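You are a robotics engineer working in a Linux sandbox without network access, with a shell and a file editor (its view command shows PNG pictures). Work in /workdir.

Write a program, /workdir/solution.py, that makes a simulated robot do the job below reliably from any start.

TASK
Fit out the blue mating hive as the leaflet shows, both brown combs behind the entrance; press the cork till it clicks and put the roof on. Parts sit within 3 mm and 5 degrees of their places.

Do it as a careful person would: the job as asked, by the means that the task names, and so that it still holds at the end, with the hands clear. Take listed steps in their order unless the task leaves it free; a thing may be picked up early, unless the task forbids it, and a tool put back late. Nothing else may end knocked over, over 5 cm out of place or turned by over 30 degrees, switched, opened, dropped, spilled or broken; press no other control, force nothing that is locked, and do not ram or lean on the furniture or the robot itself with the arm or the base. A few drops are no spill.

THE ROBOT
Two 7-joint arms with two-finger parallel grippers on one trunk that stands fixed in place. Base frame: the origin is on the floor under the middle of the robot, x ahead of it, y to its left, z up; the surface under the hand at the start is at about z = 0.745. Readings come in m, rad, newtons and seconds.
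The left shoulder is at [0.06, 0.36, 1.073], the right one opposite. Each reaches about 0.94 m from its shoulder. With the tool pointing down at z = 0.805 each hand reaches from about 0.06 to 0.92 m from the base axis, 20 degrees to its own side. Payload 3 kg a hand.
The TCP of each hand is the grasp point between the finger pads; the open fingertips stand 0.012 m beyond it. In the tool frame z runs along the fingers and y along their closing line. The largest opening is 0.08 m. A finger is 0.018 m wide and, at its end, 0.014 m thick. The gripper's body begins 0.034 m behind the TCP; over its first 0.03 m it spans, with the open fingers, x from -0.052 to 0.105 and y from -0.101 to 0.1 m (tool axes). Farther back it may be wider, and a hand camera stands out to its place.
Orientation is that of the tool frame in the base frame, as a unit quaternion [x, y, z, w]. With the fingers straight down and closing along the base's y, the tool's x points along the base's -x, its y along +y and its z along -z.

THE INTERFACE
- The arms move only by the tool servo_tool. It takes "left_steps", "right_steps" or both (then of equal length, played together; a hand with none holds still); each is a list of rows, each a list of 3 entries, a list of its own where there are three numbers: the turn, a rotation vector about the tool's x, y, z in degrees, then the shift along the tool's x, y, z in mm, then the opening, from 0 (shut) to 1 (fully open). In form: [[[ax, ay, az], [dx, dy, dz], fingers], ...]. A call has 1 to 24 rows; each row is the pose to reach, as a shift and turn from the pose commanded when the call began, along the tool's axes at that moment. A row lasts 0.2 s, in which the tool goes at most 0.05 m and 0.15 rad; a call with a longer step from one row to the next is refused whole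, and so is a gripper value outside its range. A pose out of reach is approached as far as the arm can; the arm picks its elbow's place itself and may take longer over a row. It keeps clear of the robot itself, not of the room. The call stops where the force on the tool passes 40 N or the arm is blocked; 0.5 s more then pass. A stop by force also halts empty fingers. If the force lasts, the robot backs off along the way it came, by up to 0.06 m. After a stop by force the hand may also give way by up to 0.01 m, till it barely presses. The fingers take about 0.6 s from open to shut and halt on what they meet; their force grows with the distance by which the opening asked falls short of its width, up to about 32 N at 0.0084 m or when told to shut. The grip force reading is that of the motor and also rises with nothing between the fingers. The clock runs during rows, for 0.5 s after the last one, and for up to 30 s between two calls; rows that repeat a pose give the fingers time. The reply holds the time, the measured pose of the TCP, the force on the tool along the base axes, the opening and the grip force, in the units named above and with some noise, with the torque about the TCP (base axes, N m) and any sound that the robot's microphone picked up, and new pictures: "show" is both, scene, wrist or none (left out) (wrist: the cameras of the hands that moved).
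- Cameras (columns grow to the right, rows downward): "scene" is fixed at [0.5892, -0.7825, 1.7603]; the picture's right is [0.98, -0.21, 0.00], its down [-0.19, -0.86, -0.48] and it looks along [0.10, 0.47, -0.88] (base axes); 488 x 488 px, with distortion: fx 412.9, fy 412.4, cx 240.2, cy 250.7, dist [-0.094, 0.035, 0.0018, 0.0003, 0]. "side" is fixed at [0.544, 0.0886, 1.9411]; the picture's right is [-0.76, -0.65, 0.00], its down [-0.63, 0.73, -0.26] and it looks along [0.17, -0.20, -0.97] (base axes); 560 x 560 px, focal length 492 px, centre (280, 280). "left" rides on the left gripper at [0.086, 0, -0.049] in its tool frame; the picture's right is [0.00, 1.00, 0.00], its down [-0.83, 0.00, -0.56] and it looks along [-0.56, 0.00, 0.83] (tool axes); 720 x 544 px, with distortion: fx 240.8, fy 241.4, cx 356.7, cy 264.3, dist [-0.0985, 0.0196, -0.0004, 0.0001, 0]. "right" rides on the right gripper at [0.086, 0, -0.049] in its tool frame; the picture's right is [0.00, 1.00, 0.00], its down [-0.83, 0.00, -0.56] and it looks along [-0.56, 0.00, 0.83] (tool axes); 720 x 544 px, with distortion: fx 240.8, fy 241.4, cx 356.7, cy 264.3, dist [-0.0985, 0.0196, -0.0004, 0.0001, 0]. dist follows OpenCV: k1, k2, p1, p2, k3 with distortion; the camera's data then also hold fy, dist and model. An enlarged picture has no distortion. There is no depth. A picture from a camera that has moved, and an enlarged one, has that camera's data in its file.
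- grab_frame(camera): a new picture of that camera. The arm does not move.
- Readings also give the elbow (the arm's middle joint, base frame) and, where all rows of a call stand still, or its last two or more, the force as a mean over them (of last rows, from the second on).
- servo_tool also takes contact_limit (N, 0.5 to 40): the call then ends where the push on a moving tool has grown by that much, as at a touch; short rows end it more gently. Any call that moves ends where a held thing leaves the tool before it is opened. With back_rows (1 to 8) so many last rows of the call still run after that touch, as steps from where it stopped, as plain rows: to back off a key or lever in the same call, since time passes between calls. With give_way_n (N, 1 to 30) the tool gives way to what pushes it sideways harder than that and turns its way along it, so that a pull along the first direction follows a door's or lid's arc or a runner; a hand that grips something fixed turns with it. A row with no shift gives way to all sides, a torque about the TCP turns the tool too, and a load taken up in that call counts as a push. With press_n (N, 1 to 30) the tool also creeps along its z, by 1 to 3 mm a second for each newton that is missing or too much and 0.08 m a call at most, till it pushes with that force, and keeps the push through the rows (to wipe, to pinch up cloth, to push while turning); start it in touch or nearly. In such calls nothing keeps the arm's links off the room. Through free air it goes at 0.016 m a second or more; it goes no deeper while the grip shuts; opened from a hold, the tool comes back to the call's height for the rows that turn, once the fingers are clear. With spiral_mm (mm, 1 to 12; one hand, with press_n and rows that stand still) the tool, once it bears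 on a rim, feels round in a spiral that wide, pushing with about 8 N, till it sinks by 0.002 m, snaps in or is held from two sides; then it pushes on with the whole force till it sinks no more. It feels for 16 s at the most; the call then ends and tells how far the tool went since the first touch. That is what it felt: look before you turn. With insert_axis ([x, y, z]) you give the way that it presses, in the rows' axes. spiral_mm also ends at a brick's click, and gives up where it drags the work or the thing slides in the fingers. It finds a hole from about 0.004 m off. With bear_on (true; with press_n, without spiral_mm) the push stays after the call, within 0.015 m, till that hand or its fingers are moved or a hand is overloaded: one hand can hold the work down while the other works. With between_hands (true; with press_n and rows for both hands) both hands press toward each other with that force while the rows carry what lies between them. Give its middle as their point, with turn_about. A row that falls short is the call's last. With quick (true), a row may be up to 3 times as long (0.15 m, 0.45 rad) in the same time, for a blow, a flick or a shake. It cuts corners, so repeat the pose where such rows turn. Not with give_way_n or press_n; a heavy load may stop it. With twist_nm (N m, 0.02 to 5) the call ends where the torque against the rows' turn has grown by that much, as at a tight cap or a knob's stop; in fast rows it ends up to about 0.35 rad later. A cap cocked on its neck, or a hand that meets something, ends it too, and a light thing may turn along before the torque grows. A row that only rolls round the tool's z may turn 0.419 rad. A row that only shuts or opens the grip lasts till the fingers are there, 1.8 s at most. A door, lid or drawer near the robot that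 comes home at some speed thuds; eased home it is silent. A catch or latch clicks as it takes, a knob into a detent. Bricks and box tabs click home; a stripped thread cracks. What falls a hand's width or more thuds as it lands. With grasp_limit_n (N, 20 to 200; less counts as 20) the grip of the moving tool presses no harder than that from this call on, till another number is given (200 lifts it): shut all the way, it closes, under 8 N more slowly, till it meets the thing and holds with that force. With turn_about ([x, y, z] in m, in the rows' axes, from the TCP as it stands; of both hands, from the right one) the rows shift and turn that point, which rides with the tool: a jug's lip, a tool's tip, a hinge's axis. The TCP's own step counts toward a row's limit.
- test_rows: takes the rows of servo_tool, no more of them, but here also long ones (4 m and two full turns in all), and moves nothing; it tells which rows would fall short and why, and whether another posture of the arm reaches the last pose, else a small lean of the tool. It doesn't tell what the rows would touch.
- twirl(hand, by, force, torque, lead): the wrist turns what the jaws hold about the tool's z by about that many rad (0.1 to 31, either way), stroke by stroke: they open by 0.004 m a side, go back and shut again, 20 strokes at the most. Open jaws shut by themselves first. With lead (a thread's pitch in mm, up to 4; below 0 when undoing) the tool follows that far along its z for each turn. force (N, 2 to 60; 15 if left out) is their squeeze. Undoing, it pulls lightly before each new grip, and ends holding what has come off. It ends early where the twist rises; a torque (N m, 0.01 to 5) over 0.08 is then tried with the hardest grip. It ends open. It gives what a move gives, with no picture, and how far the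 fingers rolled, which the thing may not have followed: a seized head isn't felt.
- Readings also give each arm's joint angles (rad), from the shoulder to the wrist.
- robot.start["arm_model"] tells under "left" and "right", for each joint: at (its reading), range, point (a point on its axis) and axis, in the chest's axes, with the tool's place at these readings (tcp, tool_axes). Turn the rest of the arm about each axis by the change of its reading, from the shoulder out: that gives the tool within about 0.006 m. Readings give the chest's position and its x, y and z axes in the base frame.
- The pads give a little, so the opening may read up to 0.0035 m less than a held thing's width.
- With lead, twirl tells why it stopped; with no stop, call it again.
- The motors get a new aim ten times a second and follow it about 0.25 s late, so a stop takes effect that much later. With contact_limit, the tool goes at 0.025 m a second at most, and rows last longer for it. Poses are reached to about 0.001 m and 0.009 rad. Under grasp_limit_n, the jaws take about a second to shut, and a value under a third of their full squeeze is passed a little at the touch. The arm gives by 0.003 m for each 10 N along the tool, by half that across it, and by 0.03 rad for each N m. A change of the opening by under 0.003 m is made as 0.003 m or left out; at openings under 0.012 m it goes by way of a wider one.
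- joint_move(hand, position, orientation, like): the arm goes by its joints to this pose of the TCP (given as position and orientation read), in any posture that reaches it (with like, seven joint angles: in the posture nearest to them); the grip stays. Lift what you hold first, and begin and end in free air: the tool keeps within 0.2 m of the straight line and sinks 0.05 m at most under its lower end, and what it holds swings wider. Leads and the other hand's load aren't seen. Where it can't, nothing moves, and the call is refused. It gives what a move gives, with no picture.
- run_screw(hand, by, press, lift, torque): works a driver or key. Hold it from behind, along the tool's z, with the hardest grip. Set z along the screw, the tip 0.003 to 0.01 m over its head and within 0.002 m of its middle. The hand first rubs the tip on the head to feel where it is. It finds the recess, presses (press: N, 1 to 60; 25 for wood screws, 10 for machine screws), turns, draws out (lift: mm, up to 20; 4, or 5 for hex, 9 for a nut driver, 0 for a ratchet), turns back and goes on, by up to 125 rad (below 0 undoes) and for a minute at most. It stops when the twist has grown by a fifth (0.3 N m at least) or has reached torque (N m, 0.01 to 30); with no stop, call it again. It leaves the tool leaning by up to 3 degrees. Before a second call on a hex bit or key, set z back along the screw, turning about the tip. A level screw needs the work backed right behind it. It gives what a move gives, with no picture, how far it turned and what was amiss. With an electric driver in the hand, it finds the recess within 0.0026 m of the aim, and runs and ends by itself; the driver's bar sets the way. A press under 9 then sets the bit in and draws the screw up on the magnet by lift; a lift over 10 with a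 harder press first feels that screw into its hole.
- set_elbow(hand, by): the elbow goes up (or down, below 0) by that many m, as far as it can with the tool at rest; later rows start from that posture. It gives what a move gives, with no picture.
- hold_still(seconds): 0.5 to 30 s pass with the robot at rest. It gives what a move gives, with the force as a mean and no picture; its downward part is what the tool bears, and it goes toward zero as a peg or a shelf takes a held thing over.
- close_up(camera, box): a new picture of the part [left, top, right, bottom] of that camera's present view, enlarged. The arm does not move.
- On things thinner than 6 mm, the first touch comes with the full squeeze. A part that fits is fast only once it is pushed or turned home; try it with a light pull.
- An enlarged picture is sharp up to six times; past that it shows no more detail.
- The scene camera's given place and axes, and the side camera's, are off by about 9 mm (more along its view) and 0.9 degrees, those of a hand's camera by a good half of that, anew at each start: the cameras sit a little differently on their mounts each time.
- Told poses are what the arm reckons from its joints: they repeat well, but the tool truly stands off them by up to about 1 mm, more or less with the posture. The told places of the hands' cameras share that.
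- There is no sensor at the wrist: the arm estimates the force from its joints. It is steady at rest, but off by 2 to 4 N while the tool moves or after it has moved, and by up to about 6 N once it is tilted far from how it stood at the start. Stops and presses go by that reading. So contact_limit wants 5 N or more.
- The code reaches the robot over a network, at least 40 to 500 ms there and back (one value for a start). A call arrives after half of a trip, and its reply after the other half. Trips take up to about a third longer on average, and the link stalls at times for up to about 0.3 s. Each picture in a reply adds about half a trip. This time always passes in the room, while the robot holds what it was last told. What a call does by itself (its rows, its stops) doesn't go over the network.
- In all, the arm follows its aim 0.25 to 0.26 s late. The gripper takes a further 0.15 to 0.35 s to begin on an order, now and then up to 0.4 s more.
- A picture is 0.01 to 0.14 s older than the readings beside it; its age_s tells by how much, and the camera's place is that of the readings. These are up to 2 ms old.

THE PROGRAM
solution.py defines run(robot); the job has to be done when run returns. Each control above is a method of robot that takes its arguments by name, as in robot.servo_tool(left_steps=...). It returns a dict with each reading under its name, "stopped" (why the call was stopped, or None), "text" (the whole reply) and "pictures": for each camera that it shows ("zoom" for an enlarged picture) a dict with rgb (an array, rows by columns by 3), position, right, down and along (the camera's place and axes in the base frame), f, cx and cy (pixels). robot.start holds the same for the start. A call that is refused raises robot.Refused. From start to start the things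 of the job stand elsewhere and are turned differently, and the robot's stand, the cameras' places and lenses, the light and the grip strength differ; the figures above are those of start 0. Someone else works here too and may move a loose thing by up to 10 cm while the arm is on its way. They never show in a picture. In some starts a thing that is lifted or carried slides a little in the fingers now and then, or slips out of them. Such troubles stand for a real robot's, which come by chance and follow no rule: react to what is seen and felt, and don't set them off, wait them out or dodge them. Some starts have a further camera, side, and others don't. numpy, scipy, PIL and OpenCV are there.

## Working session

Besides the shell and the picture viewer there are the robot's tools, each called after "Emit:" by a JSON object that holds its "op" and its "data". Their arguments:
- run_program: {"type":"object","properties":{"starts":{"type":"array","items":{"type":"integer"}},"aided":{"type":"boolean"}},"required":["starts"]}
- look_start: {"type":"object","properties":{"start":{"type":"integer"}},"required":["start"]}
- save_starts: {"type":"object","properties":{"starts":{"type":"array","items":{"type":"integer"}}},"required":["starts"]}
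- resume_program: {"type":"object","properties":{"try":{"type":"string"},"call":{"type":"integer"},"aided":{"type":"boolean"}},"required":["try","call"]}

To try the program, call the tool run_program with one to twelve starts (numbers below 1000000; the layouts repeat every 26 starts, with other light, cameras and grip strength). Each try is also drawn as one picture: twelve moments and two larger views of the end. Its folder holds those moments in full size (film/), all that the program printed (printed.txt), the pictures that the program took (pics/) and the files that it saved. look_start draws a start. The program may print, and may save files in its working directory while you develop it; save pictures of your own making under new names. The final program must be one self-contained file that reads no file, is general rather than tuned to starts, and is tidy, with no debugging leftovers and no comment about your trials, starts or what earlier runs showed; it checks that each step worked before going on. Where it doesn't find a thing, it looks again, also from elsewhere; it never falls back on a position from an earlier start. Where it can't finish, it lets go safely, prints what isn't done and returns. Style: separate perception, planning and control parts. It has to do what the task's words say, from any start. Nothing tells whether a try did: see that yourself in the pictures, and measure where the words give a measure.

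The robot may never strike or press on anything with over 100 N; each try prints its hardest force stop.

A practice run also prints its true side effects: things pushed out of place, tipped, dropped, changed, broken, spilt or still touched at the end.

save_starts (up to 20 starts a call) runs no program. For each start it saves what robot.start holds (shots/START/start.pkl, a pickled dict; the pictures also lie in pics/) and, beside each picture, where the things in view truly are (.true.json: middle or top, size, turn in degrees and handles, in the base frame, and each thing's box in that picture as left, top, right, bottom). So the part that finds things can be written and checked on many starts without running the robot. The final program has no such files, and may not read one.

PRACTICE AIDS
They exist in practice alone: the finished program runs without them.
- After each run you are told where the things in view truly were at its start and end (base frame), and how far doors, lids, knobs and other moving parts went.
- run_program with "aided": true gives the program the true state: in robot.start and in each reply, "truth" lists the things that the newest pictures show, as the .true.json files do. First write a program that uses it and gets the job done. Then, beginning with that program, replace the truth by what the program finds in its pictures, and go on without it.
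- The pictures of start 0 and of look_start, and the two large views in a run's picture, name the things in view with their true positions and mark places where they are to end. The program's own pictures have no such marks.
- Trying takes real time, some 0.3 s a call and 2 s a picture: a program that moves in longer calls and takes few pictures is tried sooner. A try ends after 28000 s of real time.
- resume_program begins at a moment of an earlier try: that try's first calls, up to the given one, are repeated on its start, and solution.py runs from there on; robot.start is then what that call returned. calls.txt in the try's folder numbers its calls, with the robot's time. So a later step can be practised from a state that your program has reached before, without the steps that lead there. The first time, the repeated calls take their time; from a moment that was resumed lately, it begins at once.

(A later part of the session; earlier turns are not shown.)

```bash
cd /workdir; cat src/f_kinematics.py src/g1_room.py
```

```text
# ======================================================================================
# Planning, part 1: what the arms can reach, and paths for the tool
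# ======================================================================================

DOWN = np.diag([-1.0, 1, -1])
MOST_TWIST = 150 * DEG


def wrap(angle):
    return (angle + np.pi) % (2 * np.pi) - np.pi


def tool_pose(position, heading, direction=-EZ):
    """The tool pointing in a direction; at heading 0 and straight down, its camera looks ahead."""
    return pose(align(-EZ, direction) @ rot(EZ, heading) @ DOWN, position)


def heading_of(tools):
    return np.arctan2(-tools[..., 1, 0] - tools[..., 0, 1], tools[..., 1, 1] - tools[..., 0, 0])


def lean_of(tools):
    return np.arccos(np.clip(-tools[..., 2, 2], -1, 1))


def capped(vectors, longest):
    return vectors * np.minimum(1, longest / np.maximum(np.linalg.norm(vectors, axis=-1, keepdims=True), 1e-9))


class Chain:
    """The joints of one arm."""

    def __init__(self, start, side):
        model, chest = start["arm_model"][side], pose(np.array(start["chest axes"]).T, start["chest position"])
        self.points, self.axes = apply(chest, model["point"]), unit(np.array(model["axis"]) @ chest[:3, :3].T)
        self.tool = chest @ pose(Rotation.from_matrix(np.array(model["tool_axes"]).T).as_matrix(), model["tcp"])
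        self.at, limits = np.array(model["at"]), np.array(model["range"])
        self.low, self.high = limits[:, 0] + 0.1, limits[:, 1] - 0.1
        self.shoulder = self.points[0]
        self.girth = 70 * MM    # how far the middle of the forearm has to stay above things
        self.middle_twist = (heading_of(self.tool) - self.bearing(self.tool[:3, 3])
                             + np.sign(self.axes[6, 2]) * (limits[6].mean() - self.at[6]))

    def bearing(self, points):
        return np.arctan2(points[..., 1] - self.shoulder[1], points[..., 0] - self.shoulder[0])

    def span(self, points):
        return np.linalg.norm((points - self.shoulder)[..., :2], axis=-1)

    def twist(self, tools):
        """How far the wrist's last joint stands off the middle of its range."""
        return wrap(heading_of(tools) - self.bearing(tools[..., :3, 3]) - self.middle_twist)

    def strain(self, tools):
        """A cost for tool poses that grows toward the ends of the arm's range, and is infinite well past them."""
        twist, stretch = np.abs(self.twist(tools)), self.span(tools[..., :3, 3] - 0.2 * tools[..., :3, 2])
        cost = (lean_of(tools) / (38 * DEG)) ** 2 + (twist / (130 * DEG)) ** 4 + 2 * ramp(stretch, 0.73, 0.8)
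        return np.where((twist < MOST_TWIST) & (stretch < 0.8), cost, np.inf)

    def forward(self, joints):
        """The tool's axes and place, and each joint's axis and point, for many postures."""
        turn, offset, axes, points = np.tile(np.eye(3), (len(joints), 1, 1)), np.zeros((len(joints), 3)), [], []
        for axis, point, change in zip(self.axes, self.points, (joints - self.at).T):
            axes.append(turn @ axis)
            points.append(turn @ point + offset)
            turn = turn @ Rotation.from_rotvec(change[:, None] * axis).as_matrix()
            offset = points[-1] - turn @ point
        return turn @ self.tool[:3, :3], turn @ self.tool[:3, 3] + offset, np.stack(axes, 1), np.stack(points, 1)

    def postures(self, tools, spare):
        """Joint angles for these tool poses, pushed out by the spare; and which of the poses they meet."""
        goals = tools[:, :3, 3] + spare * unit(tools[:, :3, 3] - 0.2 * tools[:, :3, 2] - self.shoulder)
        joints = np.tile(self.at, (len(tools), 1))
        joints[:, 0] += np.sign(self.axes[0, 2]) * (self.bearing(goals) - self.bearing(self.tool[:3, 3]))
        joints[:, 6] += np.sign(self.axes[6, 2]) * (self.twist(tools) - self.twist(self.tool))
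        willing = np.array([1, 1, 0.4, 1, 1, 1, 1])
        for _ in range(30):
            turn, place, axes, points = self.forward(np.clip(joints, self.low, self.high, out=joints))
            miss = goals - place
            slant = Rotation.from_matrix(tools[:, :3, :3] @ turn.transpose(0, 2, 1)).as_rotvec()
            jacobian = np.concatenate([np.cross(axes, place[:, None] - points), 0.3 * axes], axis=2) * willing[:, None]
            error = np.hstack([capped(miss, 0.06), 0.3 * capped(slant, 0.2)])
            pull = np.linalg.solve(jacobian.transpose(0, 2, 1) @ jacobian + 3e-4 * np.eye(6), error[..., None])
            joints += capped((jacobian @ pull)[..., 0] * willing, 0.5)
        return joints, (np.linalg.norm(miss, axis=1) < 1 * MM) & (np.linalg.norm(slant, axis=1) < 0.4 * DEG)

    def forearm(self, joints):
        """The middles of some balls that hold the forearm's lower end, which bulges toward the other arm."""
        _, _, axes, points = self.forward(joints)
        inward = axes[:, 5] * -np.sign(self.shoulder[1] * self.axes[5, 1])
        upward = axes[:, 4] * np.sign(self.axes[4] @ (self.points[3] - self.points[5]))
        return np.stack([points[:, 5] + aside * inward + back * upward
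                         for aside, back in ((0, 0), (0.075, 0), (0.06, 0.08), (0.04, 0.16), (0, 0.22))], axis=1)

    def reaches(self, tools, relief=None, spare=6 * MM):
        """Which of these tool poses the arm can take, with some reach to spare and its forearm clear of the relief."""
        joints, met = self.postures(tools, spare)
        if relief:
            balls = self.forearm(joints)
            met &= (balls[..., 2] - relief.under(balls, 50) > self.girth).all(1)
        return met & (np.abs(self.twist(tools)) < MOST_TWIST)

    def sweep(self, start, end, pivot=np.zeros(3)):
        """A way between two tool poses that turns within the wrist's range, the pivot going straight."""
        ends = np.array([start, end])
        first, last = self.twist(ends) + self.bearing(ends[:, :3, 3]) + self.middle_twist

        def at(share):
            direction = (1 - share) * start[:3, 2] + share * end[:3, 2]
            result = tool_pose((1 - share) * apply(start, pivot) + share * apply(end, pivot),
                               first + share * (last - first), direction)
            return result @ shift(*-pivot)
        return at


def eased(way, pace=1.0):
    """Rows along a way (a function from 0..1 to poses) that start and end gently."""
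    samples = [way(share) for share in np.linspace(0, 1, 13)]
    strides = 12 * max(max(distance(a, b) / 0.046, angle_between(a, b) / 0.14) for a, b in zip(samples, samples[1:]))
    for count in itertools.count(1):
        speeds = np.minimum(np.minimum(np.arange(1, count + 1), np.arange(count, 0, -1)) / 3, 1)
        if speeds.sum() * pace >= strides:
            return [way(share) for share in np.cumsum(speeds) / speeds.sum()]


def line(start, end):
    return eased(functools.partial(between, start, end))


def creep(start, end, stride):
    """Rows at an even pace."""
    count = int(np.ceil(max(distance(start, end) / stride, angle_between(start, end) / (1.5 * DEG), 1)))
    return [between(start, end, k / count) for k in range(1, count + 1)]
# ======================================================================================
# Planning, part 2: room to move and places to look from
# ======================================================================================

EASY_SPAN = 0.775       # up to this far from its shoulder, a hand can point straight down
HAND_ROOM = 35 * MM     # between a travelling hand and the highest thing
LOAD_ROOM = 18 * MM     # a part is carried low, so that it has not far to fall


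class Relief:
    """The height of what stands on the table, on a millimetre grid."""
    CORNER, SIZE = np.array([0.3, -1.0]), np.array([900, 1800])

    def __init__(self, bodies):
        self.heights, self.widened, self.rooms = np.full(self.SIZE, TABLE, np.float32), {}, {}
        for body in bodies:
            for piece in body.solid.pieces:
                self.add(piece, body.pose)

    def cells(self, points):
        return np.clip(np.rint((points[..., :2] - self.CORNER) / MM).astype(int), 0, self.SIZE - 1)

    def add(self, piece, at):
        cells = self.cells(apply(at, piece.points))
        window = tuple(slice(low, high + 1) for low, high in zip(cells.min(0), cells.max(0)))
        grid = np.stack(np.mgrid[window], axis=-1) * MM + self.CORNER
        normals = piece.normals @ at[:3, :3].T
        under = normals[:, 2] < -1e-6
        levels = ((piece.offsets + normals @ at[:3, 3] - grid @ normals[:, :2].T)
                  / np.where(under, normals[:, 2], np.maximum(normals[:, 2], 1e-6)))
        top, bottom = levels[..., ~under].min(2), levels[..., under].max(2)
        self.heights[window] = np.maximum(self.heights[window], np.where(top >= bottom, top, 0))

    def under(self, points, margin_mm=0, sign=1):
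        """The greatest height (times the sign) within a margin of each point."""
        if (margin_mm, sign) not in self.widened:
            shape = cv2.MORPH_ELLIPSE if margin_mm < 10 else cv2.MORPH_RECT
            kernel = cv2.getStructuringElement(shape, (2 * margin_mm + 1,) * 2)
            self.widened[margin_mm, sign] = cv2.dilate(sign * self.heights, kernel)
        cells = self.cells(points)
        return self.widened[margin_mm, sign][cells[..., 0], cells[..., 1]]

    def rise(self, frames, points, margin_mm):
        """How far each frame has to go up for its points to be clear."""
        placed = apply_all(frames, points)
        return (self.under(placed, margin_mm) - placed[..., 2]).max(1)

    def gripper_rise(self, tools, opening, margin_mm):
        fingers = self.rise(tools, finger_solid(round(opening / MM)).skin(3 * MM), margin_mm)
        return np.maximum(fingers, self.rise(tools, PALM.skin(11 * MM), margin_mm + 4) + 1 * MM) + margin_mm * MM / 2

    def hides(self, eyes, target):
        """From which of these points the target can't be seen."""
        sight = target + np.linspace(0.06, 1, 40)[:, None, None] * (eyes - target)
        return (self.under(sight) > sight[..., 2]).any(0)

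    def room(self, points, height):
        """How far each point lies from anything that is higher than this."""
        if height not in self.rooms:
            clear = (self.heights <= TABLE + height).astype(np.uint8)
            self.rooms[height] = cv2.distanceTransform(clear, cv2.DIST_L2, 5) * MM
        cells = self.cells(points)
        return self.rooms[height][cells[..., 0], cells[..., 1]]

    def crowding(self, points):
        """How much of the table around each point is taken up by things that stand higher than the boards."""
        taken = np.argwhere(self.heights[::4, ::4] > TABLE + 2 * BOARD) * 4 * MM + self.CORNER
        spread = np.linalg.norm(points[..., None, :2] - taken, axis=-1) / (45 * MM)
        return np.exp(-spread ** 2 / 2).sum(-1) * (4 / 45) ** 2 / (2 * np.pi)


def poses_at(turn, spots):
    poses = np.tile(turn, (len(spots), 1, 1))
    poses[:, :3, 3] += spots
    return poses


def remoteness(arms, points):
    """A cost for points that grows toward the end of these arms' reach."""
    return sum(ramp(arm.chain.span(points), 0.68, 0.88) for arm in arms)


def awkwardness(relief, arm, points):
    """A cost for places to take a thing from."""
    return (3 * ramp(relief.room(points, 2 * BOARD), 0.12, 0) + 12 * relief.crowding(points)
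            + 2 * remoteness([arm], points) + 40 * np.maximum(arm.chain.span(points) - EASY_SPAN + 0.02, 0))


def scattered(spots, costs, count=4):
    """The indices of the best spots that lie well apart."""
    for _ in range(count):
        if np.isfinite(costs).any():
            yield costs.argmin()
            costs = np.where(np.linalg.norm(spots - spots[costs.argmin()], axis=1) < 70 * MM, np.inf, costs)


def level_poses(world, relief, arms, solid, turn):
    """Poses of a thing, turned like this, on some of the roomiest level spots; with the cost of each spot."""
    spots = world.table_spots()
    spots[:, 2] = relief.under(spots)
    spots = spots[spots[:, 2] < TABLE + BOARD + 2 * MM]
    costs = (2 * remoteness(arms, spots) + 3 * ramp(relief.room(spots, 2 * BOARD), 0.14, 0)
             + 2 * ramp(world.overhang(spots), -0.06, 0))
    poses = poses_at(set_down(solid, pose(turn) @ shift(*-solid.centre), 0), spots)
    footprints = apply_all(poses, solid.skin(solid.radius / 5))
    level = ((relief.under(footprints, 12).max(1) < spots[:, 2] + 1.5 * MM)
             & (-relief.under(footprints, 12, -1).max(1) > spots[:, 2] - 1.5 * MM))
    return [(poses[k], costs[k]) for k in scattered(spots, np.where(level, costs, np.inf))]


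def safe_level(arm, tools, ceiling):
    """The height that the TCP has to keep for the gripper, turned like these, and its load to pass over everything."""
    def reach_down(points):
        return float((np.array(tools)[:, 2, 3] - apply_all(np.array(tools), points)[..., 2].min(1)).max())
    hand = reach_down(np.vstack([PALM.points, finger_solid(round(max(arm.width, arm.opening) / MM)).points]))
    return ceiling + max(hand + HAND_ROOM, reach_down(arm.held.corners) + LOAD_ROOM if arm.held else 0)


def at_least(tool, level):
    return moved(tool, EZ * max(level - tool[2, 3], 0))


def viewpoint(arm, target, heading, height, ceiling, relief=None, slant=0.4):
    """A tool pose in reach from which the camera sees the target, as nearly as may be from that side and height."""
    tools, costs = [], []
    for turn, ahead, aside, scale in itertools.product(np.arange(-180, 180, 20) * DEG, (0, -0.25, 0.3),
                                                       (0, -0.45, 0.45, -0.9, 0.9), (1, 1.4, 1.9)):
        eye = target + rot(EZ, heading + turn) @ np.array([-slant - ahead, aside, 1]) * height * scale
        tools.append(tool_pose(eye, heading + turn) @ shift(*-CAMERA_ON_TOOL[:3, 3]))
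        costs.append(abs(turn) * 1.5 + abs(ahead) * 2 + abs(aside) * 1.5 + (scale - 1) * 2)
    tools, costs = np.array(tools), np.array(costs)
    tools[:, 2, 3] = np.maximum(tools[:, 2, 3], safe_level(arm, tools[:1], ceiling))
    if relief:
        costs += 3 * relief.hides(apply_all(tools, CAMERA_ON_TOOL[None, :3, 3])[:, 0], target)
    if arm.held:
        eye = CAMERA_ON_TOOL[:3, 3]
        sights = np.einsum("nij,ni->nj", tools[:, :3, :3], target - tools[:, :3, 3]) - eye
        costs += 5 * (cast(eye, unit(sights), [arm.held])[3] >= 0)
    costs += arm.chain.strain(tools) / 2 + np.where(tools[:, 0, 3] < 0.4, np.inf, 0)
    ranked = np.argsort(costs)[:min(np.isfinite(costs).sum(), 60)]
    return next(iter(tools[ranked[arm.chain.reaches(tools[ranked])]]), None) if len(ranked) else None


def watches(tool, target):
    """Whether the camera has this point well in view from a distance."""
    seen = apply(inverse(tool @ CAMERA_ON_TOOL), target)
    return 0.33 < seen[2] < 0.6 and abs(seen[0]) < 0.5 * seen[2] and -0.6 * seen[2] < seen[1] < 0.1 * seen[2]


def watching_pose(arm, target, facing, ceiling):
    """A pose on the arm's own side from which it sees the target from low down, best along the facing line."""
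    tools, costs = [], []
    for azimuth, way in itertools.product(np.arange(60, 131, 10) * DEG, (0.35, 0.42)):
        heading = np.copysign(azimuth, arm.chain.shoulder[1]) + np.pi
        sight = rot(EZ, heading) @ EX
        tool = tool_pose(np.r_[(target - way * sight)[:2], 0], heading, sight - EZ)
        tools.append(at_least(tool, safe_level(arm, [tool], ceiling + 50 * MM)))
        costs.append(abs(azimuth - 100 * DEG) + 5 * way - 2 * abs(sight @ facing))
    tools = np.array(tools)
    own_side = np.sign(arm.chain.shoulder[1]) * tools[:, 1, 3] > -0.15
    costs = np.where(arm.chain.reaches(tools) & own_side & (tools[:, 0, 3] > 0.45), costs, np.inf)
    return tools[costs.argmin()] if np.isfinite(costs.min()) else None


def in_the_way(other, start, goal):
    """Whether an idle arm stands near, or on the wrong side of, the working hand's way."""
    way = np.linspace(start[:3, 3], goal[:3, 3], 12) - other.aim[:3, 3]
    side = np.sign(other.chain.shoulder[1])
    return np.linalg.norm(way[:, :2], axis=1).min() < 0.26 or (side * way[:, 1]).max() > -0.15


def parking_pose(arm):
    return tool_pose(arm.chain.shoulder + (0.56, np.copysign(0.26, arm.chain.shoulder[1]), 0.04), 0)
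```

```bash
cd /workdir; cat src/g2_grasps.py src/g3_pushes.py; cat dev.py | head -130
```

```text
# ======================================================================================
# Planning, part 3: grasps, and which one takes a part to its place
# ======================================================================================

MOST_LEAN = 56 * DEG
CARRY_LEVEL = HIVE_TOP + 0.105
STANDOFF = 30 * MM      # the last stretch to a grasp runs along the fingers
REGRASP_COST = 6.0


@dataclass(eq=False)
class Grasp:
    hold: np.ndarray        # the tool's pose in the thing's frame
    width: float
    opening: float
    cost: float = 0.0
    standoff: float = STANDOFF
    slack: float = 4 * MM   # how far the width of the shut jaws may be off
    squeeze: float = 200


@functools.lru_cache(maxsize=None)
def swept_points(width, opening):
    """Points in the space that the gripper passes through on its way in and while it shuts."""
    profile = [(x * half, z) for half, z in ((9.3, -50), (9.3, 9), (6.5, 11.8)) for x in (-1, 1)]
    lanes = Solid(prism(profile, (side * (width / 2 + 1), side * (opening / 2 + 15.3)), "robot") for side in (-1, 1))
    return np.vstack([lanes.skin(3.5 * MM), finger_solid(round(opening)).skin(6 * MM), PALM.skin(12 * MM)])


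@functools.lru_cache(maxsize=None)
def grasps_of(kind):
    """All ways to take the thing at its sites, from every side and at three depths, that it leaves room for."""
    grasps = []
    for site in kind.sites:
        across, opening, tried = np.roll(site.closing, 1), max(site.width + site.play, 13), []
        for angle, flip, (depth, cost) in itertools.product(np.arange(0, 360, site.step) * DEG, (1, -1),
                                                            ((8, 0.7), (5, 0.3), (1, 0.0))):
            closing, approach = flip * site.closing, rot(site.closing, angle) @ across
            hold = pose(np.column_stack([np.cross(closing, approach), closing, approach]),
                        (site.point - depth * approach) * MM)
            tried.append(Grasp(hold, site.width * MM, opening * MM, site.cost + cost))
        swept = apply_all(np.array([grasp.hold for grasp in tried]), swept_points(site.width, opening))
        grasps += itertools.compress(tried, kind.solid.gaps(swept, 1 * MM).min(1) > 0.4 * MM)
    return grasps


class Berth:
    """How the gripper fits round a thing at one pose, for each twin of that pose (rows) and each grasp (columns).

    It may let go up to drop above the pose, and from just above there its camera should see the target.
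    """

    def __init__(self, name, at, grasps, relief, drop, target):
        self.twins, self.relief = twins_of(name, at), relief
        self.tools = self.twins[:, None] @ np.array([grasp.hold for grasp in grasps])
        self.cost, self.rise = np.full(self.tools.shape[:2], np.inf), np.zeros(self.tools.shape[:2])
        openings = np.array([grasp.opening for grasp in grasps])
        for opening in np.unique(openings):
            chosen = (lean_of(self.tools) < MOST_LEAN) & (openings == opening)
            self.rise[chosen] = np.maximum(relief.gripper_rise(self.tools[chosen], opening, 1), 0)
            chosen &= self.rise <= drop
            self.tools[chosen, 2, 3] += self.rise[chosen]
            low = self.tools[chosen]
            barred = np.maximum(*(relief.gripper_rise(low @ shift(z=-back), opening, 1)
                                  for back in (STANDOFF / 2, STANDOFF))) > 0
            tight = relief.gripper_rise(low, opening, 3) > 0
            eyes = apply_all(low, CAMERA_ON_TOOL[None, :3, 3])[:, 0] + EZ * max(target[2] - at[2, 3], 0.02)
            self.cost[chosen] = np.where(barred, np.inf, 1.2 * tight + 2.5 * relief.hides(eyes, target))
        self.cost += self.rise / (8 * MM) + [grasp.cost / 2 for grasp in grasps]

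    def rating(self, chain):
        cost = self.cost + chain.strain(self.tools)
        chosen = np.isfinite(cost)
        if chosen.any():
            low, high = self.tools[chosen], self.tools[chosen]
            high[:, 2, 3] = CARRY_LEVEL
            able = chain.reaches(np.concatenate([low, high]), self.relief).reshape(2, -1).all(0)
            cost[chosen] += np.where(able, 0, np.inf)
        best = cost.argmin(0)
        return Rating(cost.min(0), self.twins[best])


@dataclass
class Rating:
    """For one arm and each grasp of a thing at a pose: what it costs, and the twin of that pose to use."""
    cost: np.ndarray
    twin: np.ndarray


@dataclass
class Leg:
    """One carry of a part: by which arm and grasp, from which pose and to which place."""
    cost: float
    arm: object
    grasp: Grasp
    start: np.ndarray
    where: Place


class Planner:
    """Finds how to bring one part to its place: in one carry, or by putting it down for a new grip."""

    def __init__(self, world, arms, name, final):
        self.world, self.arms, self.name, self.final = world, arms, name, final
        self.kind, self.relief = KINDS[name], Relief(world.without(name, *world.riders(name)))
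        self.grasps = grasps_of(self.kind)
        for rider in world.riders(name):
            solid, into = KINDS[rider].solid, inverse(world[rider].pose) @ world[name].pose
            self.grasps = [grasp for grasp in self.grasps if solid.gaps(apply(
                into @ grasp.hold, swept_points(grasp.width / MM, grasp.opening / MM)), 1 * MM).min() > 0.4 * MM]

    def taking(self, at):
        body = body_of(self.name, at)
        return Berth(self.name, at, self.grasps, self.relief, 0, np.r_[body.middle[:2], body.corners[:, 2].max()])

    def putting(self, where, grasps):
        goal = self.world.goal(where)
        bottom = goal[:3, 3] if where.base else body_of(self.name, goal).middle
        return Berth(self.name, goal, grasps, self.relief, where.drop, bottom + EZ * (where.entry + 6 * MM))

    def costs(self, berth):
        """The cost of each grasp (columns) for each arm (rows)."""
        return np.array([berth.rating(arm.chain).cost for arm in self.arms])

    def endings(self):
        return self.costs(self.putting(self.final, self.grasps))

    def onward(self, at):
        """The cost of bringing the part from this pose to its place in one carry."""
        return (self.costs(self.taking(at)) + self.endings).min()

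    def stopovers(self):
        """Places to put the part down, the pose that it then takes, and a cost: its empty stands and roomy spots."""
        world, kind = self.world, self.kind
        taken = [body.middle for body in world.without(self.name)]
        for stand in world.stands(self.name):
            if min(norm(body_of(self.name, world.goal(stand)).middle - middle) for middle in taken) > 20 * MM:
                yield [stand], world.goal(stand), REGRASP_COST
        for up, yaw in itertools.product(kind.rests, np.arange(0, 360, 45) * DEG):
            for at, cost in level_poses(world, self.relief, self.arms, kind.solid, rot(EZ, yaw) @ align(up, EZ)):
                level = apply(at, kind.solid.points)[:, 2].min()
                falling = [Place(None, set_down(kind.solid, at @ pose(align(brink, up)), level), drop=4 * MM)
                           for brink in kind.brinks if up is kind.rests[0]]
                yield [Place(None, at, drop=13 * MM), *falling], at, REGRASP_COST + cost / 2

    def takings(self):
        """Each stopover, with what it costs each arm to take the part from there by each grasp."""
        return [(where, taking + cost + 2 * (k > 0)) for places, at, cost in self.stopovers()
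                for taking in [self.costs(self.taking(at))] for k, where in enumerate(places)]

    def detours(self):
        """Like endings, but the part may be put down on its way, up to three times."""
        putting = functools.lru_cache(maxsize=None)(lambda where: self.costs(self.putting(where, self.grasps)))
        costs = self.endings
        for _ in range(3 if self.kind.brinks else 1):
            onward = [(where, (taking + costs).min()) for where, taking in self.takings]
            costs = np.min([costs, *(putting(where) + cost for where, cost in onward if np.isfinite(cost))], axis=0)
        return costs

    @property
    def routes(self):
        """Each stopover, with the cost of going on from there to the part's place; the cheapest first."""
        return sorted(((where, (taking + self.detours).min()) for where, taking in self.takings), key=lambda x: x[1])

    def best_leg(self, grasps, holds):
        """The best first carry, given for each arm a Rating of how it can come to hold the part by these grasps."""
        def leg_to(where):
            berth, legs = self.putting(where, grasps), []
            base = self.world[where.base].pose if where.base else np.eye(4)
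            for arm, hold in holds.items():
                putting = berth.rating(arm.chain)
                k = int((hold.cost + putting.cost).argmin())
                legs.append(Leg(hold.cost[k] + putting.cost[k], arm, grasps[k], hold.twin[k],
                                replace(where, seat=inverse(base) @ putting.twin[k])))
            return min(legs, key=lambda leg: leg.cost)

        best = leg_to(self.final)
        for where, onward in self.routes if best.cost > REGRASP_COST + 5 else ():
            if onward < best.cost:
                leg = leg_to(where)
                best = min(best, replace(leg, cost=leg.cost + onward), key=lambda leg: leg.cost)
        return best if np.isfinite(best.cost) else None

    def from_table(self, failed):
        """Grasps that are like one that failed cost more."""
        if not self.grasps:
            return None
        berth = self.taking(self.world[self.name].pose)
        berth.cost += [sum(1.5 * (angle_between(grasp.hold, other.hold) < 20 * DEG) + (grasp is other)
                           for other in failed) for grasp in self.grasps]
        holds = {arm: berth.rating(arm.chain) for arm in self.arms}
        able = np.isfinite([hold.cost for hold in holds.values()]).any(0)
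        if not able.any():
            return None
        holds = {arm: Rating(hold.cost[able], hold.twin[able]) for arm, hold in holds.items()}
        return self.best_leg(list(itertools.compress(self.grasps, able)), holds)

    def lifting(self):
        """The easiest way to take the part up, as a leg with no place to go to; or None."""
        berth = self.taking(self.world[self.name].pose)
        legs = [Leg(hold.cost.min(), arm, self.grasps[hold.cost.argmin()], hold.twin[hold.cost.argmin()], None)
                for arm in self.arms for hold in [berth.rating(arm.chain)]]
        return min((leg for leg in legs if np.isfinite(leg.cost)), key=lambda leg: leg.cost, default=None)

    def from_hand(self, arm):
        grasp = replace(arm.grasp, hold=inverse(arm.held.pose))
        return self.best_leg([grasp], {arm: Rating(np.zeros(1), arm.load.pose[None])})
# ======================================================================================
# Planning, part 4: pressing on things and moving them along the table
# ======================================================================================

TELLING_PARTS = ("feeder", "excluder", "yellow frame 1", "gate", "inner cover", "cell holder", "cork", "roof")


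def fingertip_poses(arm, relief, point):
    """Tool poses that set the shut fingertips on a point, and their costs."""
    slants = [(0, 0), (10, 0), *itertools.product((20, 30, 40, 48, 54), (0, -25, 25))]
    bearing = arm.chain.bearing(point)
    directions = [rot(EZ, bearing + aside * DEG) @ rot(EY, -lean * DEG) @ -EZ for lean, aside in slants]
    tools = np.array([tool_pose(point, heading * DEG, direction)
                      for direction in directions for heading in range(0, 360, 15)])
    tips = apply_all(tools, finger_solid(0).points)
    lowest = tips[..., 2] < tips[..., 2].min(1, keepdims=True) + 0.5 * MM
    tools[:, :3, 3] += point - (tips * lowest[..., None]).sum(1) / lowest.sum(1, keepdims=True)
    high = tools.copy()
    high[:, 2, 3] = HIVE_TOP + 0.085
    able = arm.chain.reaches(tools, relief) & arm.chain.reaches(high) & (relief.gripper_rise(tools, 0, 1) < 3 * MM)
    tight = relief.gripper_rise(tools, 0, 6) > 5 * MM
    return tools, np.where(able, arm.chain.strain(tools) + 2 * tight, np.inf)


def fingertip_pose(arms, relief, point):
    """The arm and the tool pose that best set the shut fingertips on a point."""
    options = [(costs.min(), arm, tools[costs.argmin()]) for arm in arms
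               for tools, costs in [fingertip_poses(arm, relief, point)]]
    cost, arm, tool = min(options, key=lambda option: option[0])
    if np.isinf(cost):
        raise Setback("no hand can get at it")
    return arm, tool


def way_into_reach(arms, body, least=0.0):
    """The arm nearest to a thing, and the way toward it that brings the thing into easy reach."""
    arm = min(arms, key=lambda arm: arm.chain.span(body.middle))
    return arm, -rot(EZ, arm.chain.bearing(body.middle)) @ EX * max(arm.chain.span(body.middle) - EASY_SPAN, least)


def slides_freely(world, name, way):
    body = world[name]
    path = poses_at(moved(body.pose, EZ * 3 * MM), np.linspace(0.1, 1, 10)[:, None] * way)
    points = apply_all(path, body.solid.skin(body.solid.radius / 8))
    return least_gap(points, world.without(name, *world.riders(name))) > 0


def headings_of(world):
    """Directions all round, among them those along and across the rack."""
    rack = yaw_of(world["frame board"].pose) if "frame board" in world.bodies else 0
    return rack + np.arange(0, 360, 15) * DEG


def ways_out(world, arm, name, lengths):
    """The ways along which a thing can slide to a handier place, and the cost of each place; the best first."""
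    middle, relief = world[name].middle, Relief(world.without(name, *world.riders(name)))
    ways = np.array([rot(EZ, heading) @ EX * length for heading in headings_of(world) for length in lengths])
    costs = awkwardness(relief, arm, middle + ways)
    good = ((costs < awkwardness(relief, arm, middle) - 0.3)
            & (world.overhang(middle + ways) < max(world.overhang(middle), -10 * MM)))
    order = [k for k in np.argsort(costs) if good[k] and slides_freely(world, name, ways[k])]
    return ways[order], costs[order]


def leading_spots(body, way):
    """Points on a thing's top, a little short of the edge that goes ahead along this way."""
    points = body.middle + np.arange(0, body.solid.radius, 4 * MM)[:, None] * unit(way)
    points[:, 2] = Relief([body]).under(points)
    on_top = points[body.solid.gaps(apply(inverse(body.pose), points), 5 * MM) < 1 * MM]
    return on_top[np.argsort(np.abs(np.arange(len(on_top)) - (len(on_top) - 6)))[:11:2]]


def plan_drag(world, arms, name):
    """The arm, its pose for pressing on a thing's top, and the way along which the thing is to trail it; or None."""
    relief, others = Relief(world.without()), Relief(world.without(name, *world.riders(name)))
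    arm, straight = way_into_reach(arms, world[name], 25 * MM)
    for way in [straight] if KINDS[name].lid else ways_out(world, arm, name, (0.03, 0.06, 0.1, 0.15))[0][:12]:
        for point in leading_spots(world[name], way):
            tools, costs = fingertip_poses(arm, relief, point)
            for share in (0.25, 0.5, 0.75, 1):
                able = np.flatnonzero(np.isfinite(costs))
                onward = shift(*share * way) @ tools[able]
                if len(able):
                    costs[able[(others.gripper_rise(onward, 0, 3) > 0) | ~arm.chain.reaches(onward, others)]] = np.inf
            if np.isfinite(costs.min()):
                return arm, tools[costs.argmin()], way
    return None


def plan_centring(world, name):
    """A spot on a seated part's top and the way to slide it, if the part lies off the middle of its seat."""
    body, seat = world[name], world.goal(LEAFLET[name])
    way, angle = offset_of(name, body.pose, seat)
    if way < 1.7 * MM and angle < 3 * DEG:
        return None
    now = min(twins_of(name, body.pose), key=lambda twin: angle_between(twin, seat))
    spots = body.solid.high * [(0, share, 1) for share in ((-0.6, 0.6) if angle > 2.5 * DEG else (0,))]
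    ways = (apply(seat, spots) - apply(now, spots)) * (1, 1, 0)
    best = np.linalg.norm(ways, axis=1).argmax()
    return apply(now, spots[best]), ways[best]


def trouble_with(world, arms, at):
    """How hard the parts that are still to come would be to fit with the hive at this pose."""
    trial, total = world.copy(), 0.0
    trial.put("hive", at)
    for name, where in LEAFLET.items():
        if name in TELLING_PARTS and name in trial.bodies and trial.bases.get(name) != where.base:
            planner, start = Planner(trial, arms, name, where), trial[name].pose
            if KINDS[name].lid:
                start = moved(start, way_into_reach(arms, trial[name])[1])
            total += min(planner.onward(start), planner.endings.min() + 2 * REGRASP_COST, 50)
        trial.put(name, trial.goal(where))
        trial.bases[name] = where.base
    return total


def hive_moves(world, arms):
    """For each of some turns, the roomiest pose in reach that the hive can be slid to; the easiest first."""
    hive, others = world["hive"], world.without("hive", *world.riders("hive"))
    drawn = [body.at(moved(body.pose, way_into_reach(arms, body)[1])) for body in others if KINDS[body.name].lid]
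    relief, later = Relief(others), Relief(others + drawn)
    rim = hive.solid.skin(6 * MM)
    rim = rim[(rim[:, 2] < 5 * MM) & (np.abs(rim[:, :2]) > (0.11, 0.055)).any(1)] * (1, 1, 0)
    spots, moves = world.table_spots(), []
    for turn in np.array([0, -20, 20, -45, 45, -70, 70, -100, 100]) * DEG:
        poses = poses_at(pose(rot(EZ, yaw_of(hive.pose) + turn)), spots)
        rims = apply_all(poses, rim)
        room = later.room(rims, 2 * MM).min(1)
        costs = (4 * remoteness(arms, spots) + 3 * ramp(room, 60 * MM, 0) + abs(turn)
                 + 3 * np.linalg.norm(spots - hive.pose[:3, 3], axis=1) + 9 * (room < 8 * MM))
        costs[world.overhang(rims).max(1) > 40 * MM] = np.inf
        for k in np.argsort(costs)[:min(np.isfinite(costs).sum(), 40)]:
            path = np.array([between(hive.pose, poses[k], share) for share in np.linspace(0.1, 1, 16)])
            if relief.under(apply_all(path, rim), 2).max() < TABLE + 2 * MM:
                moves.append((costs[k], poses[k]))
                break
    return [at for _, at in sorted(moves, key=lambda move: move[0])]


def plan_hive_move(world, arms, failed):
    """The leg that slides the hive to where the job is plainly easier, or None."""
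    least, best = trouble_with(world, arms, world["hive"].pose) - REGRASP_COST, None
    for at in hive_moves(world, arms)[:6]:
        trouble = trouble_with(world, arms, at) + angle_between(at, world["hive"].pose)
        leg = Planner(world, arms, "hive", Place(None, at)).from_table(failed) if trouble < least else None
        if leg:
            least, best = trouble, leg
    return best
"""development helpers: load the source parts, draw overlays, fit shape parameters"""
import glob,json,os,pickle,sys,time
from PIL import Image, ImageDraw
from tools_mont import mont
for _f in sorted(glob.glob('/workdir/src/*.py')): exec(compile(open(_f).read(),_f,'exec'))
from base import load
np.set_printoptions(suppress=True,linewidth=170,precision=3)
TOLD=pose(np.array([[0,1,0],[-0.8275,0,-0.5614],[-0.5614,0,0.8275]]).T,(0.08635,0,-0.0484))
def picview(path,mount,opening=0.08):
    v=View(load(path),mount)
    v.tool=v.told@inverse(TOLD)
    if opening is not None: v.robot_parts=[Body('gripper',gripper_solid(opening),v.tool)]
    return v
def draw(view,bodies,others=(),scale=1,edges=True,crop=False):
    im=cv2.resize(view.rgb,None,fx=scale,fy=scale,interpolation=cv2.INTER_CUBIC).copy();allp=[]
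    for b in bodies:
        s=outline(b,view,[o for o in list(bodies)+list(others) if o is not b and o.name!=b.name],1500)
        if not len(s.local): continue
        px=view.project(apply(b.pose,s.local));allp.append(px)
        off,w=find_edges(view,px,s,3)
        for p,o,ww in zip(px,off,w):
            c=(0,255,0) if abs(o)<1.3 and ww>0.3 else (255,0,255)
            cv2.circle(im,tuple(int(round(a*16)) for a in (p*scale-0.5)),12,c,-1,cv2.LINE_AA,4)
    if crop and allp:
        a=np.vstack(allp)*scale;lo=np.maximum(a.min(0)-20,0).astype(int);hi=(a.max(0)+20).astype(int);im=im[lo[1]:hi[1],lo[0]:hi[0]]
    return im
def show(T): return f'{(T[:3,3]*1000).round(1)} yaw {yaw_of(T)/DEG:.2f} tilt {tilt_of(T)/DEG:.2f}'
def showm(m): return f'{(m.error[:3]*1000).round(2)} {(m.error[3:]/DEG).round(3)}'
NAMES={'hive':'mating hive body','frame board':'frame board','roof board':'hive roof board','feeder':'hive feeder','fondant':'bee fondant','excluder':'queen excluder','gate':'entrance gate','inner cover':'inner cover','cell holder':'queen cell holder','cork':'feed hole cork','roof':'hive roof','brown':'brown comb frame','yellow':'yellow foundation frame'}
from tools_truth import truth
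EXTRA={(1,'roof board'):(.773,.157,-73),(1,'frame board'):(.73,-.545,-90),(2,'roof board'):(.805,.155,-82),(4,'roof board'):(.772,.133,-85),(8,'roof board'):(.85,.27,-90),(8,'frame board'):(.78,-.445,-90),(9,'roof board'):(.791,.234,-87),(9,'frame board'):(.735,-.433,-87),(10,'frame board'):(.78,-.445,-90),(3,'frame board'):(.735,-.499,-91),(4,'frame board'):(.73,-.545,-90)}
def true_of(s,name):
    r=[t for t in truth(s) if t['name']==NAMES[name if name in NAMES else name.split()[0]]]
    if not r: x,y,a=EXTRA[s,name];r=[dict(centre=[x,y,.79 if name=='frame board' else .751],yaw=a,tilt=0)]
    return r
def miss(s,name,T):
    m=apply(T,KINDS[name].solid.centre);t=min(true_of(s,name),key=lambda t:norm(m-t['centre']))
    per=360/KINDS[name].spins;dy=(np.arctan2(T[1,0],T[0,0])/DEG-t['yaw']+per/2)%per-per/2
    return (m-t['centre'])*1000,dy,tilt_of(T)/DEG-t['tilt']
def sm(s,name,T):
    d,y,t=miss(s,name,T);return f'({d[0]:.1f},{d[1]:.1f},{d[2]:.1f}|{y:.0f},{t:.0f})'
def survey_log(s):
    log=pickle.load(open(glob.glob(f'runs/00[89]_start{s}/log.pkl')[0],'rb'));ms={h:Mount((4*MM,4*MM,8*MM),.6*DEG) for h in('left','right')};V=[]
    for l in log:
        v=View(l,ms[l['side']]);v.robot_parts=[Body('gripper',gripper_solid(.08),v.told@inverse(CAMERA_ON_TOOL))];V.append(v)
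    return V,ms
SS=(0,1,2,3,4,5,7,8,9,10)
def calibrated(s,cache={}):
    V,ms=survey_log(s);f=f'v/cal{s}.pkl'
    if not os.path.exists(f):
        t=true_of(s,'hive')[0];res={}
        for side,idx in(('right',(2,3,4)),('left',(7,8,9))):
            e=Estimate(body_of('hive',upright(*t['centre'][:2],TABLE,t['yaw']*DEG)@at_mm(0,12.5,0)),doubt(15,.05,.02,5))
            for _ in range(3): fit([e],[V[i] for i in idx],(),(12,8,5,3,2,1.2,.7,.6),[ms[side]],200)
            res[side]=ms[side].error
        pickle.dump((res,e.body.pose),open(f,'wb'))
    res,T=pickle.load(open(f,'rb'))
    for k in ms: ms[k].error=res[k]
    return V,ms,body_of('hive',T)
def upright_truth(s,name):
    return [upright(*t['centre'],t['yaw']*DEG)@shift(*-KINDS[name].solid.centre) for t in true_of(s,name) if t['tilt']<5]
def known(s):
    return {n:body_of(n,T) for n,T in pickle.load(open(f'v/w{s}.pkl','rb')).items()}

def at_mm(x,y,z): return shift(x*MM,y*MM,z*MM)
class FakeRobot:
    def __init__(s,n): s.start=pickle.load(open(f'shots/{n}/start.pkl','rb'))
def fake_arms(n):
    r=FakeRobot(n);return [Arm(r,h) for h in('left','right')]
def showleg(l):
    if l is None: return 'NONE'
    t=l.start@l.grasp.hold
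    return f'{l.arm.side[0]} c={l.cost:.1f} w={l.grasp.width/MM:.0f} tcp={(l.grasp.hold[:3,3]/MM).round().astype(int).tolist()} lean={lean_of(t)/DEG:.0f} hd={heading_of(t)/DEG:.0f} -> {l.where.base}'
def why(arm,name,at,relief,drop):
    G=grasps_of(KINDS[name]);tw=twins_of(name,at);T=(tw[:,None]@np.array([g.hold for g in G])).reshape(-1,4,4);G=G*len(tw)
    idx=np.flatnonzero(lean_of(T)<MOST_LEAN);rows=[]
    if not len(idx):print('no lean');return
    hi=T[idx].copy();hi[:,2,3]=CARRY_LEVEL;ok=arm.chain.reaches(T[idx]);okh=arm.chain.reaches(hi)
    for i,a,b in zip(idx,ok,okh):
        g=G[i];f=relief.rise(T[i:i+1],finger_solid(round(g.opening/MM)).skin(3*MM),1)[0]+.5*MM;p=relief.rise(T[i:i+1],PALM.skin(11*MM),5)[0]+1.5*MM
        rows.append((max(f,p)+(not a)*.05+(not b)*.02,f'w{g.width/MM:.0f} tcp={(g.hold[:3,3]/MM).round().astype(int).tolist()} lean {lean_of(T[i])/DEG:.0f} hd {heading_of(T[i])/DEG:.0f} finger {f/MM:.1f} palm {p/MM:.1f} ik {a} {b}'))
    print(name,arm.side,len(idx),'span %.3f'%arm.chain.span(at[:3,3]));[print('    ',r[1]) for r in sorted(rows)[:3]]
def runlog(run,lo=0,hi=10**6):
    L=pickle.load(open(glob.glob(f'runs/{run}*/log.pkl')[0],'rb'));out={}
    for l in [l for l in L if lo<=l['n']<=hi]:
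        l['rgb']=cv2.imdecode(l['rgb'],cv2.IMREAD_UNCHANGED);out[l['n']]=l
    last={l['side']:l['mount'] for l in L};ms={}
    for h in last: ms[h]=Mount((4*MM,4*MM,8*MM),.6*DEG);ms[h].error=last[h].copy()
    V={}
    for n,l in out.items():
        v=View(l,ms[l['side']]);v.tool=v.told@inverse(CAMERA_ON_TOOL);v.robot_parts=[Body('gripper',gripper_solid(l['width']),v.tool)];v.number=n
        v.world=World();v.world.bodies={k:body_of(k,T) for k,T in l['world'].items()};v.world.bases=dict(l['bases'])
        v.load=l['held'] and body_of(l['held'][0],v.tool@l['held'][1]);v.side=l['side'];v.arm_tool=v.tool
        if l.get('other'):
            t,wd,h=l['other'];v.robot_parts.append(Body('gripper',gripper_solid(wd),t))
            if h: v.load=body_of(h[0],t@h[1]);v.arm_tool=t
        if v.load: v.robot_parts.append(v.load)
        v.truth=l.get('truth');V[n]=v
    return V,ms
def fit_shape(build,params,items,mounts=(),free=None,reaches=(2,1.5,1,0.7,0.5,0.5),sd=2):
    """items: list of (Estimate, views, others); all share the solid build(**params)"""
    free=free or list(params);p0=dict(params);params=dict(params)
    for reach_mm in reaches:
        solid=build(**params);D=[]
        for k in free:
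            q=dict(params);q[k]+=0.01;D.append((build(**q).points-solid.points)/0.01)
        D=np.array(D);n=len(free);size=n+6*len(items)+6*len(mounts);M=[];E=solid.points[solid.edge_ends];ab=E[:,1]-E[:,0]
        for i,(e,views,others) in enumerate(items):
            e.body.solid=solid
            for v in views:
                s=outline(e.body,v,others,600)
                if not len(s.local):continue
                reach=max(2.5,reach_mm*MM/v.pixel_size(e.body.middle));px=v.project(apply(e.body.pose,s.local))
                off,w=find_edges(v,px,s,reach)
                t=np.clip(((s.local[:,None]-E[:,0])*ab).sum(2)/(ab**2).sum(1),0,1);k=np.linalg.norm(E[:,0]+t[...,None]*ab-s.local[:,None],axis=2).argmin(1)
                sh=t[np.arange(len(k)),k];en=solid.edge_ends[k]
                dl=D[:,en[:,0]]*(1-sh)[None,:,None]+D[:,en[:,1]]*sh[None,:,None]
                M.append((i,v,s,px+off[:,None]*s.normal,w,reach,dl))
        for it in range(5):
            N=np.zeros((size,size));g=np.zeros(size)
            for i,v,s,t,w,reach,dl in M:
                b=items[i][0].body;r,jb,jm=edge_equations(v,items[i][0],s,t);J=np.zeros((len(r),size))
                J[:,:n]=np.einsum('pnk,nk->np',dl,jb[:,:3]@b.pose[:3,:3]);J[:,n+6*i:n+6*i+6]=jb
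                if v.mount in mounts: a=n+6*len(items)+6*list(mounts).index(v.mount);J[:,a:a+6]=jm
                sc=max(0.4*reach,1);W=w*s.worth/(1+(r/sc)**2)**2/(2*sc)**2;N+=J.T@(J*W[:,None]);g+=J.T@(r*W)
            N[:n,:n]+=np.eye(n)/sd**2;g[:n]+=np.array([params[k]-p0[k] for k in free])/sd**2
            for i,(e,_,_) in enumerate(items):
                bl=slice(n+6*i,n+6*i+6);ax=np.kron(np.eye(2),e.axes);S=ax@np.diag(e.doubt**-2.)@ax.T
                off=np.r_[e.body.middle-apply(e.expected,e.body.solid.centre),rotvec(e.body.pose[:3,:3]@e.expected[:3,:3].T)]
                N[bl,bl]+=S;g[bl]+=S@off
```

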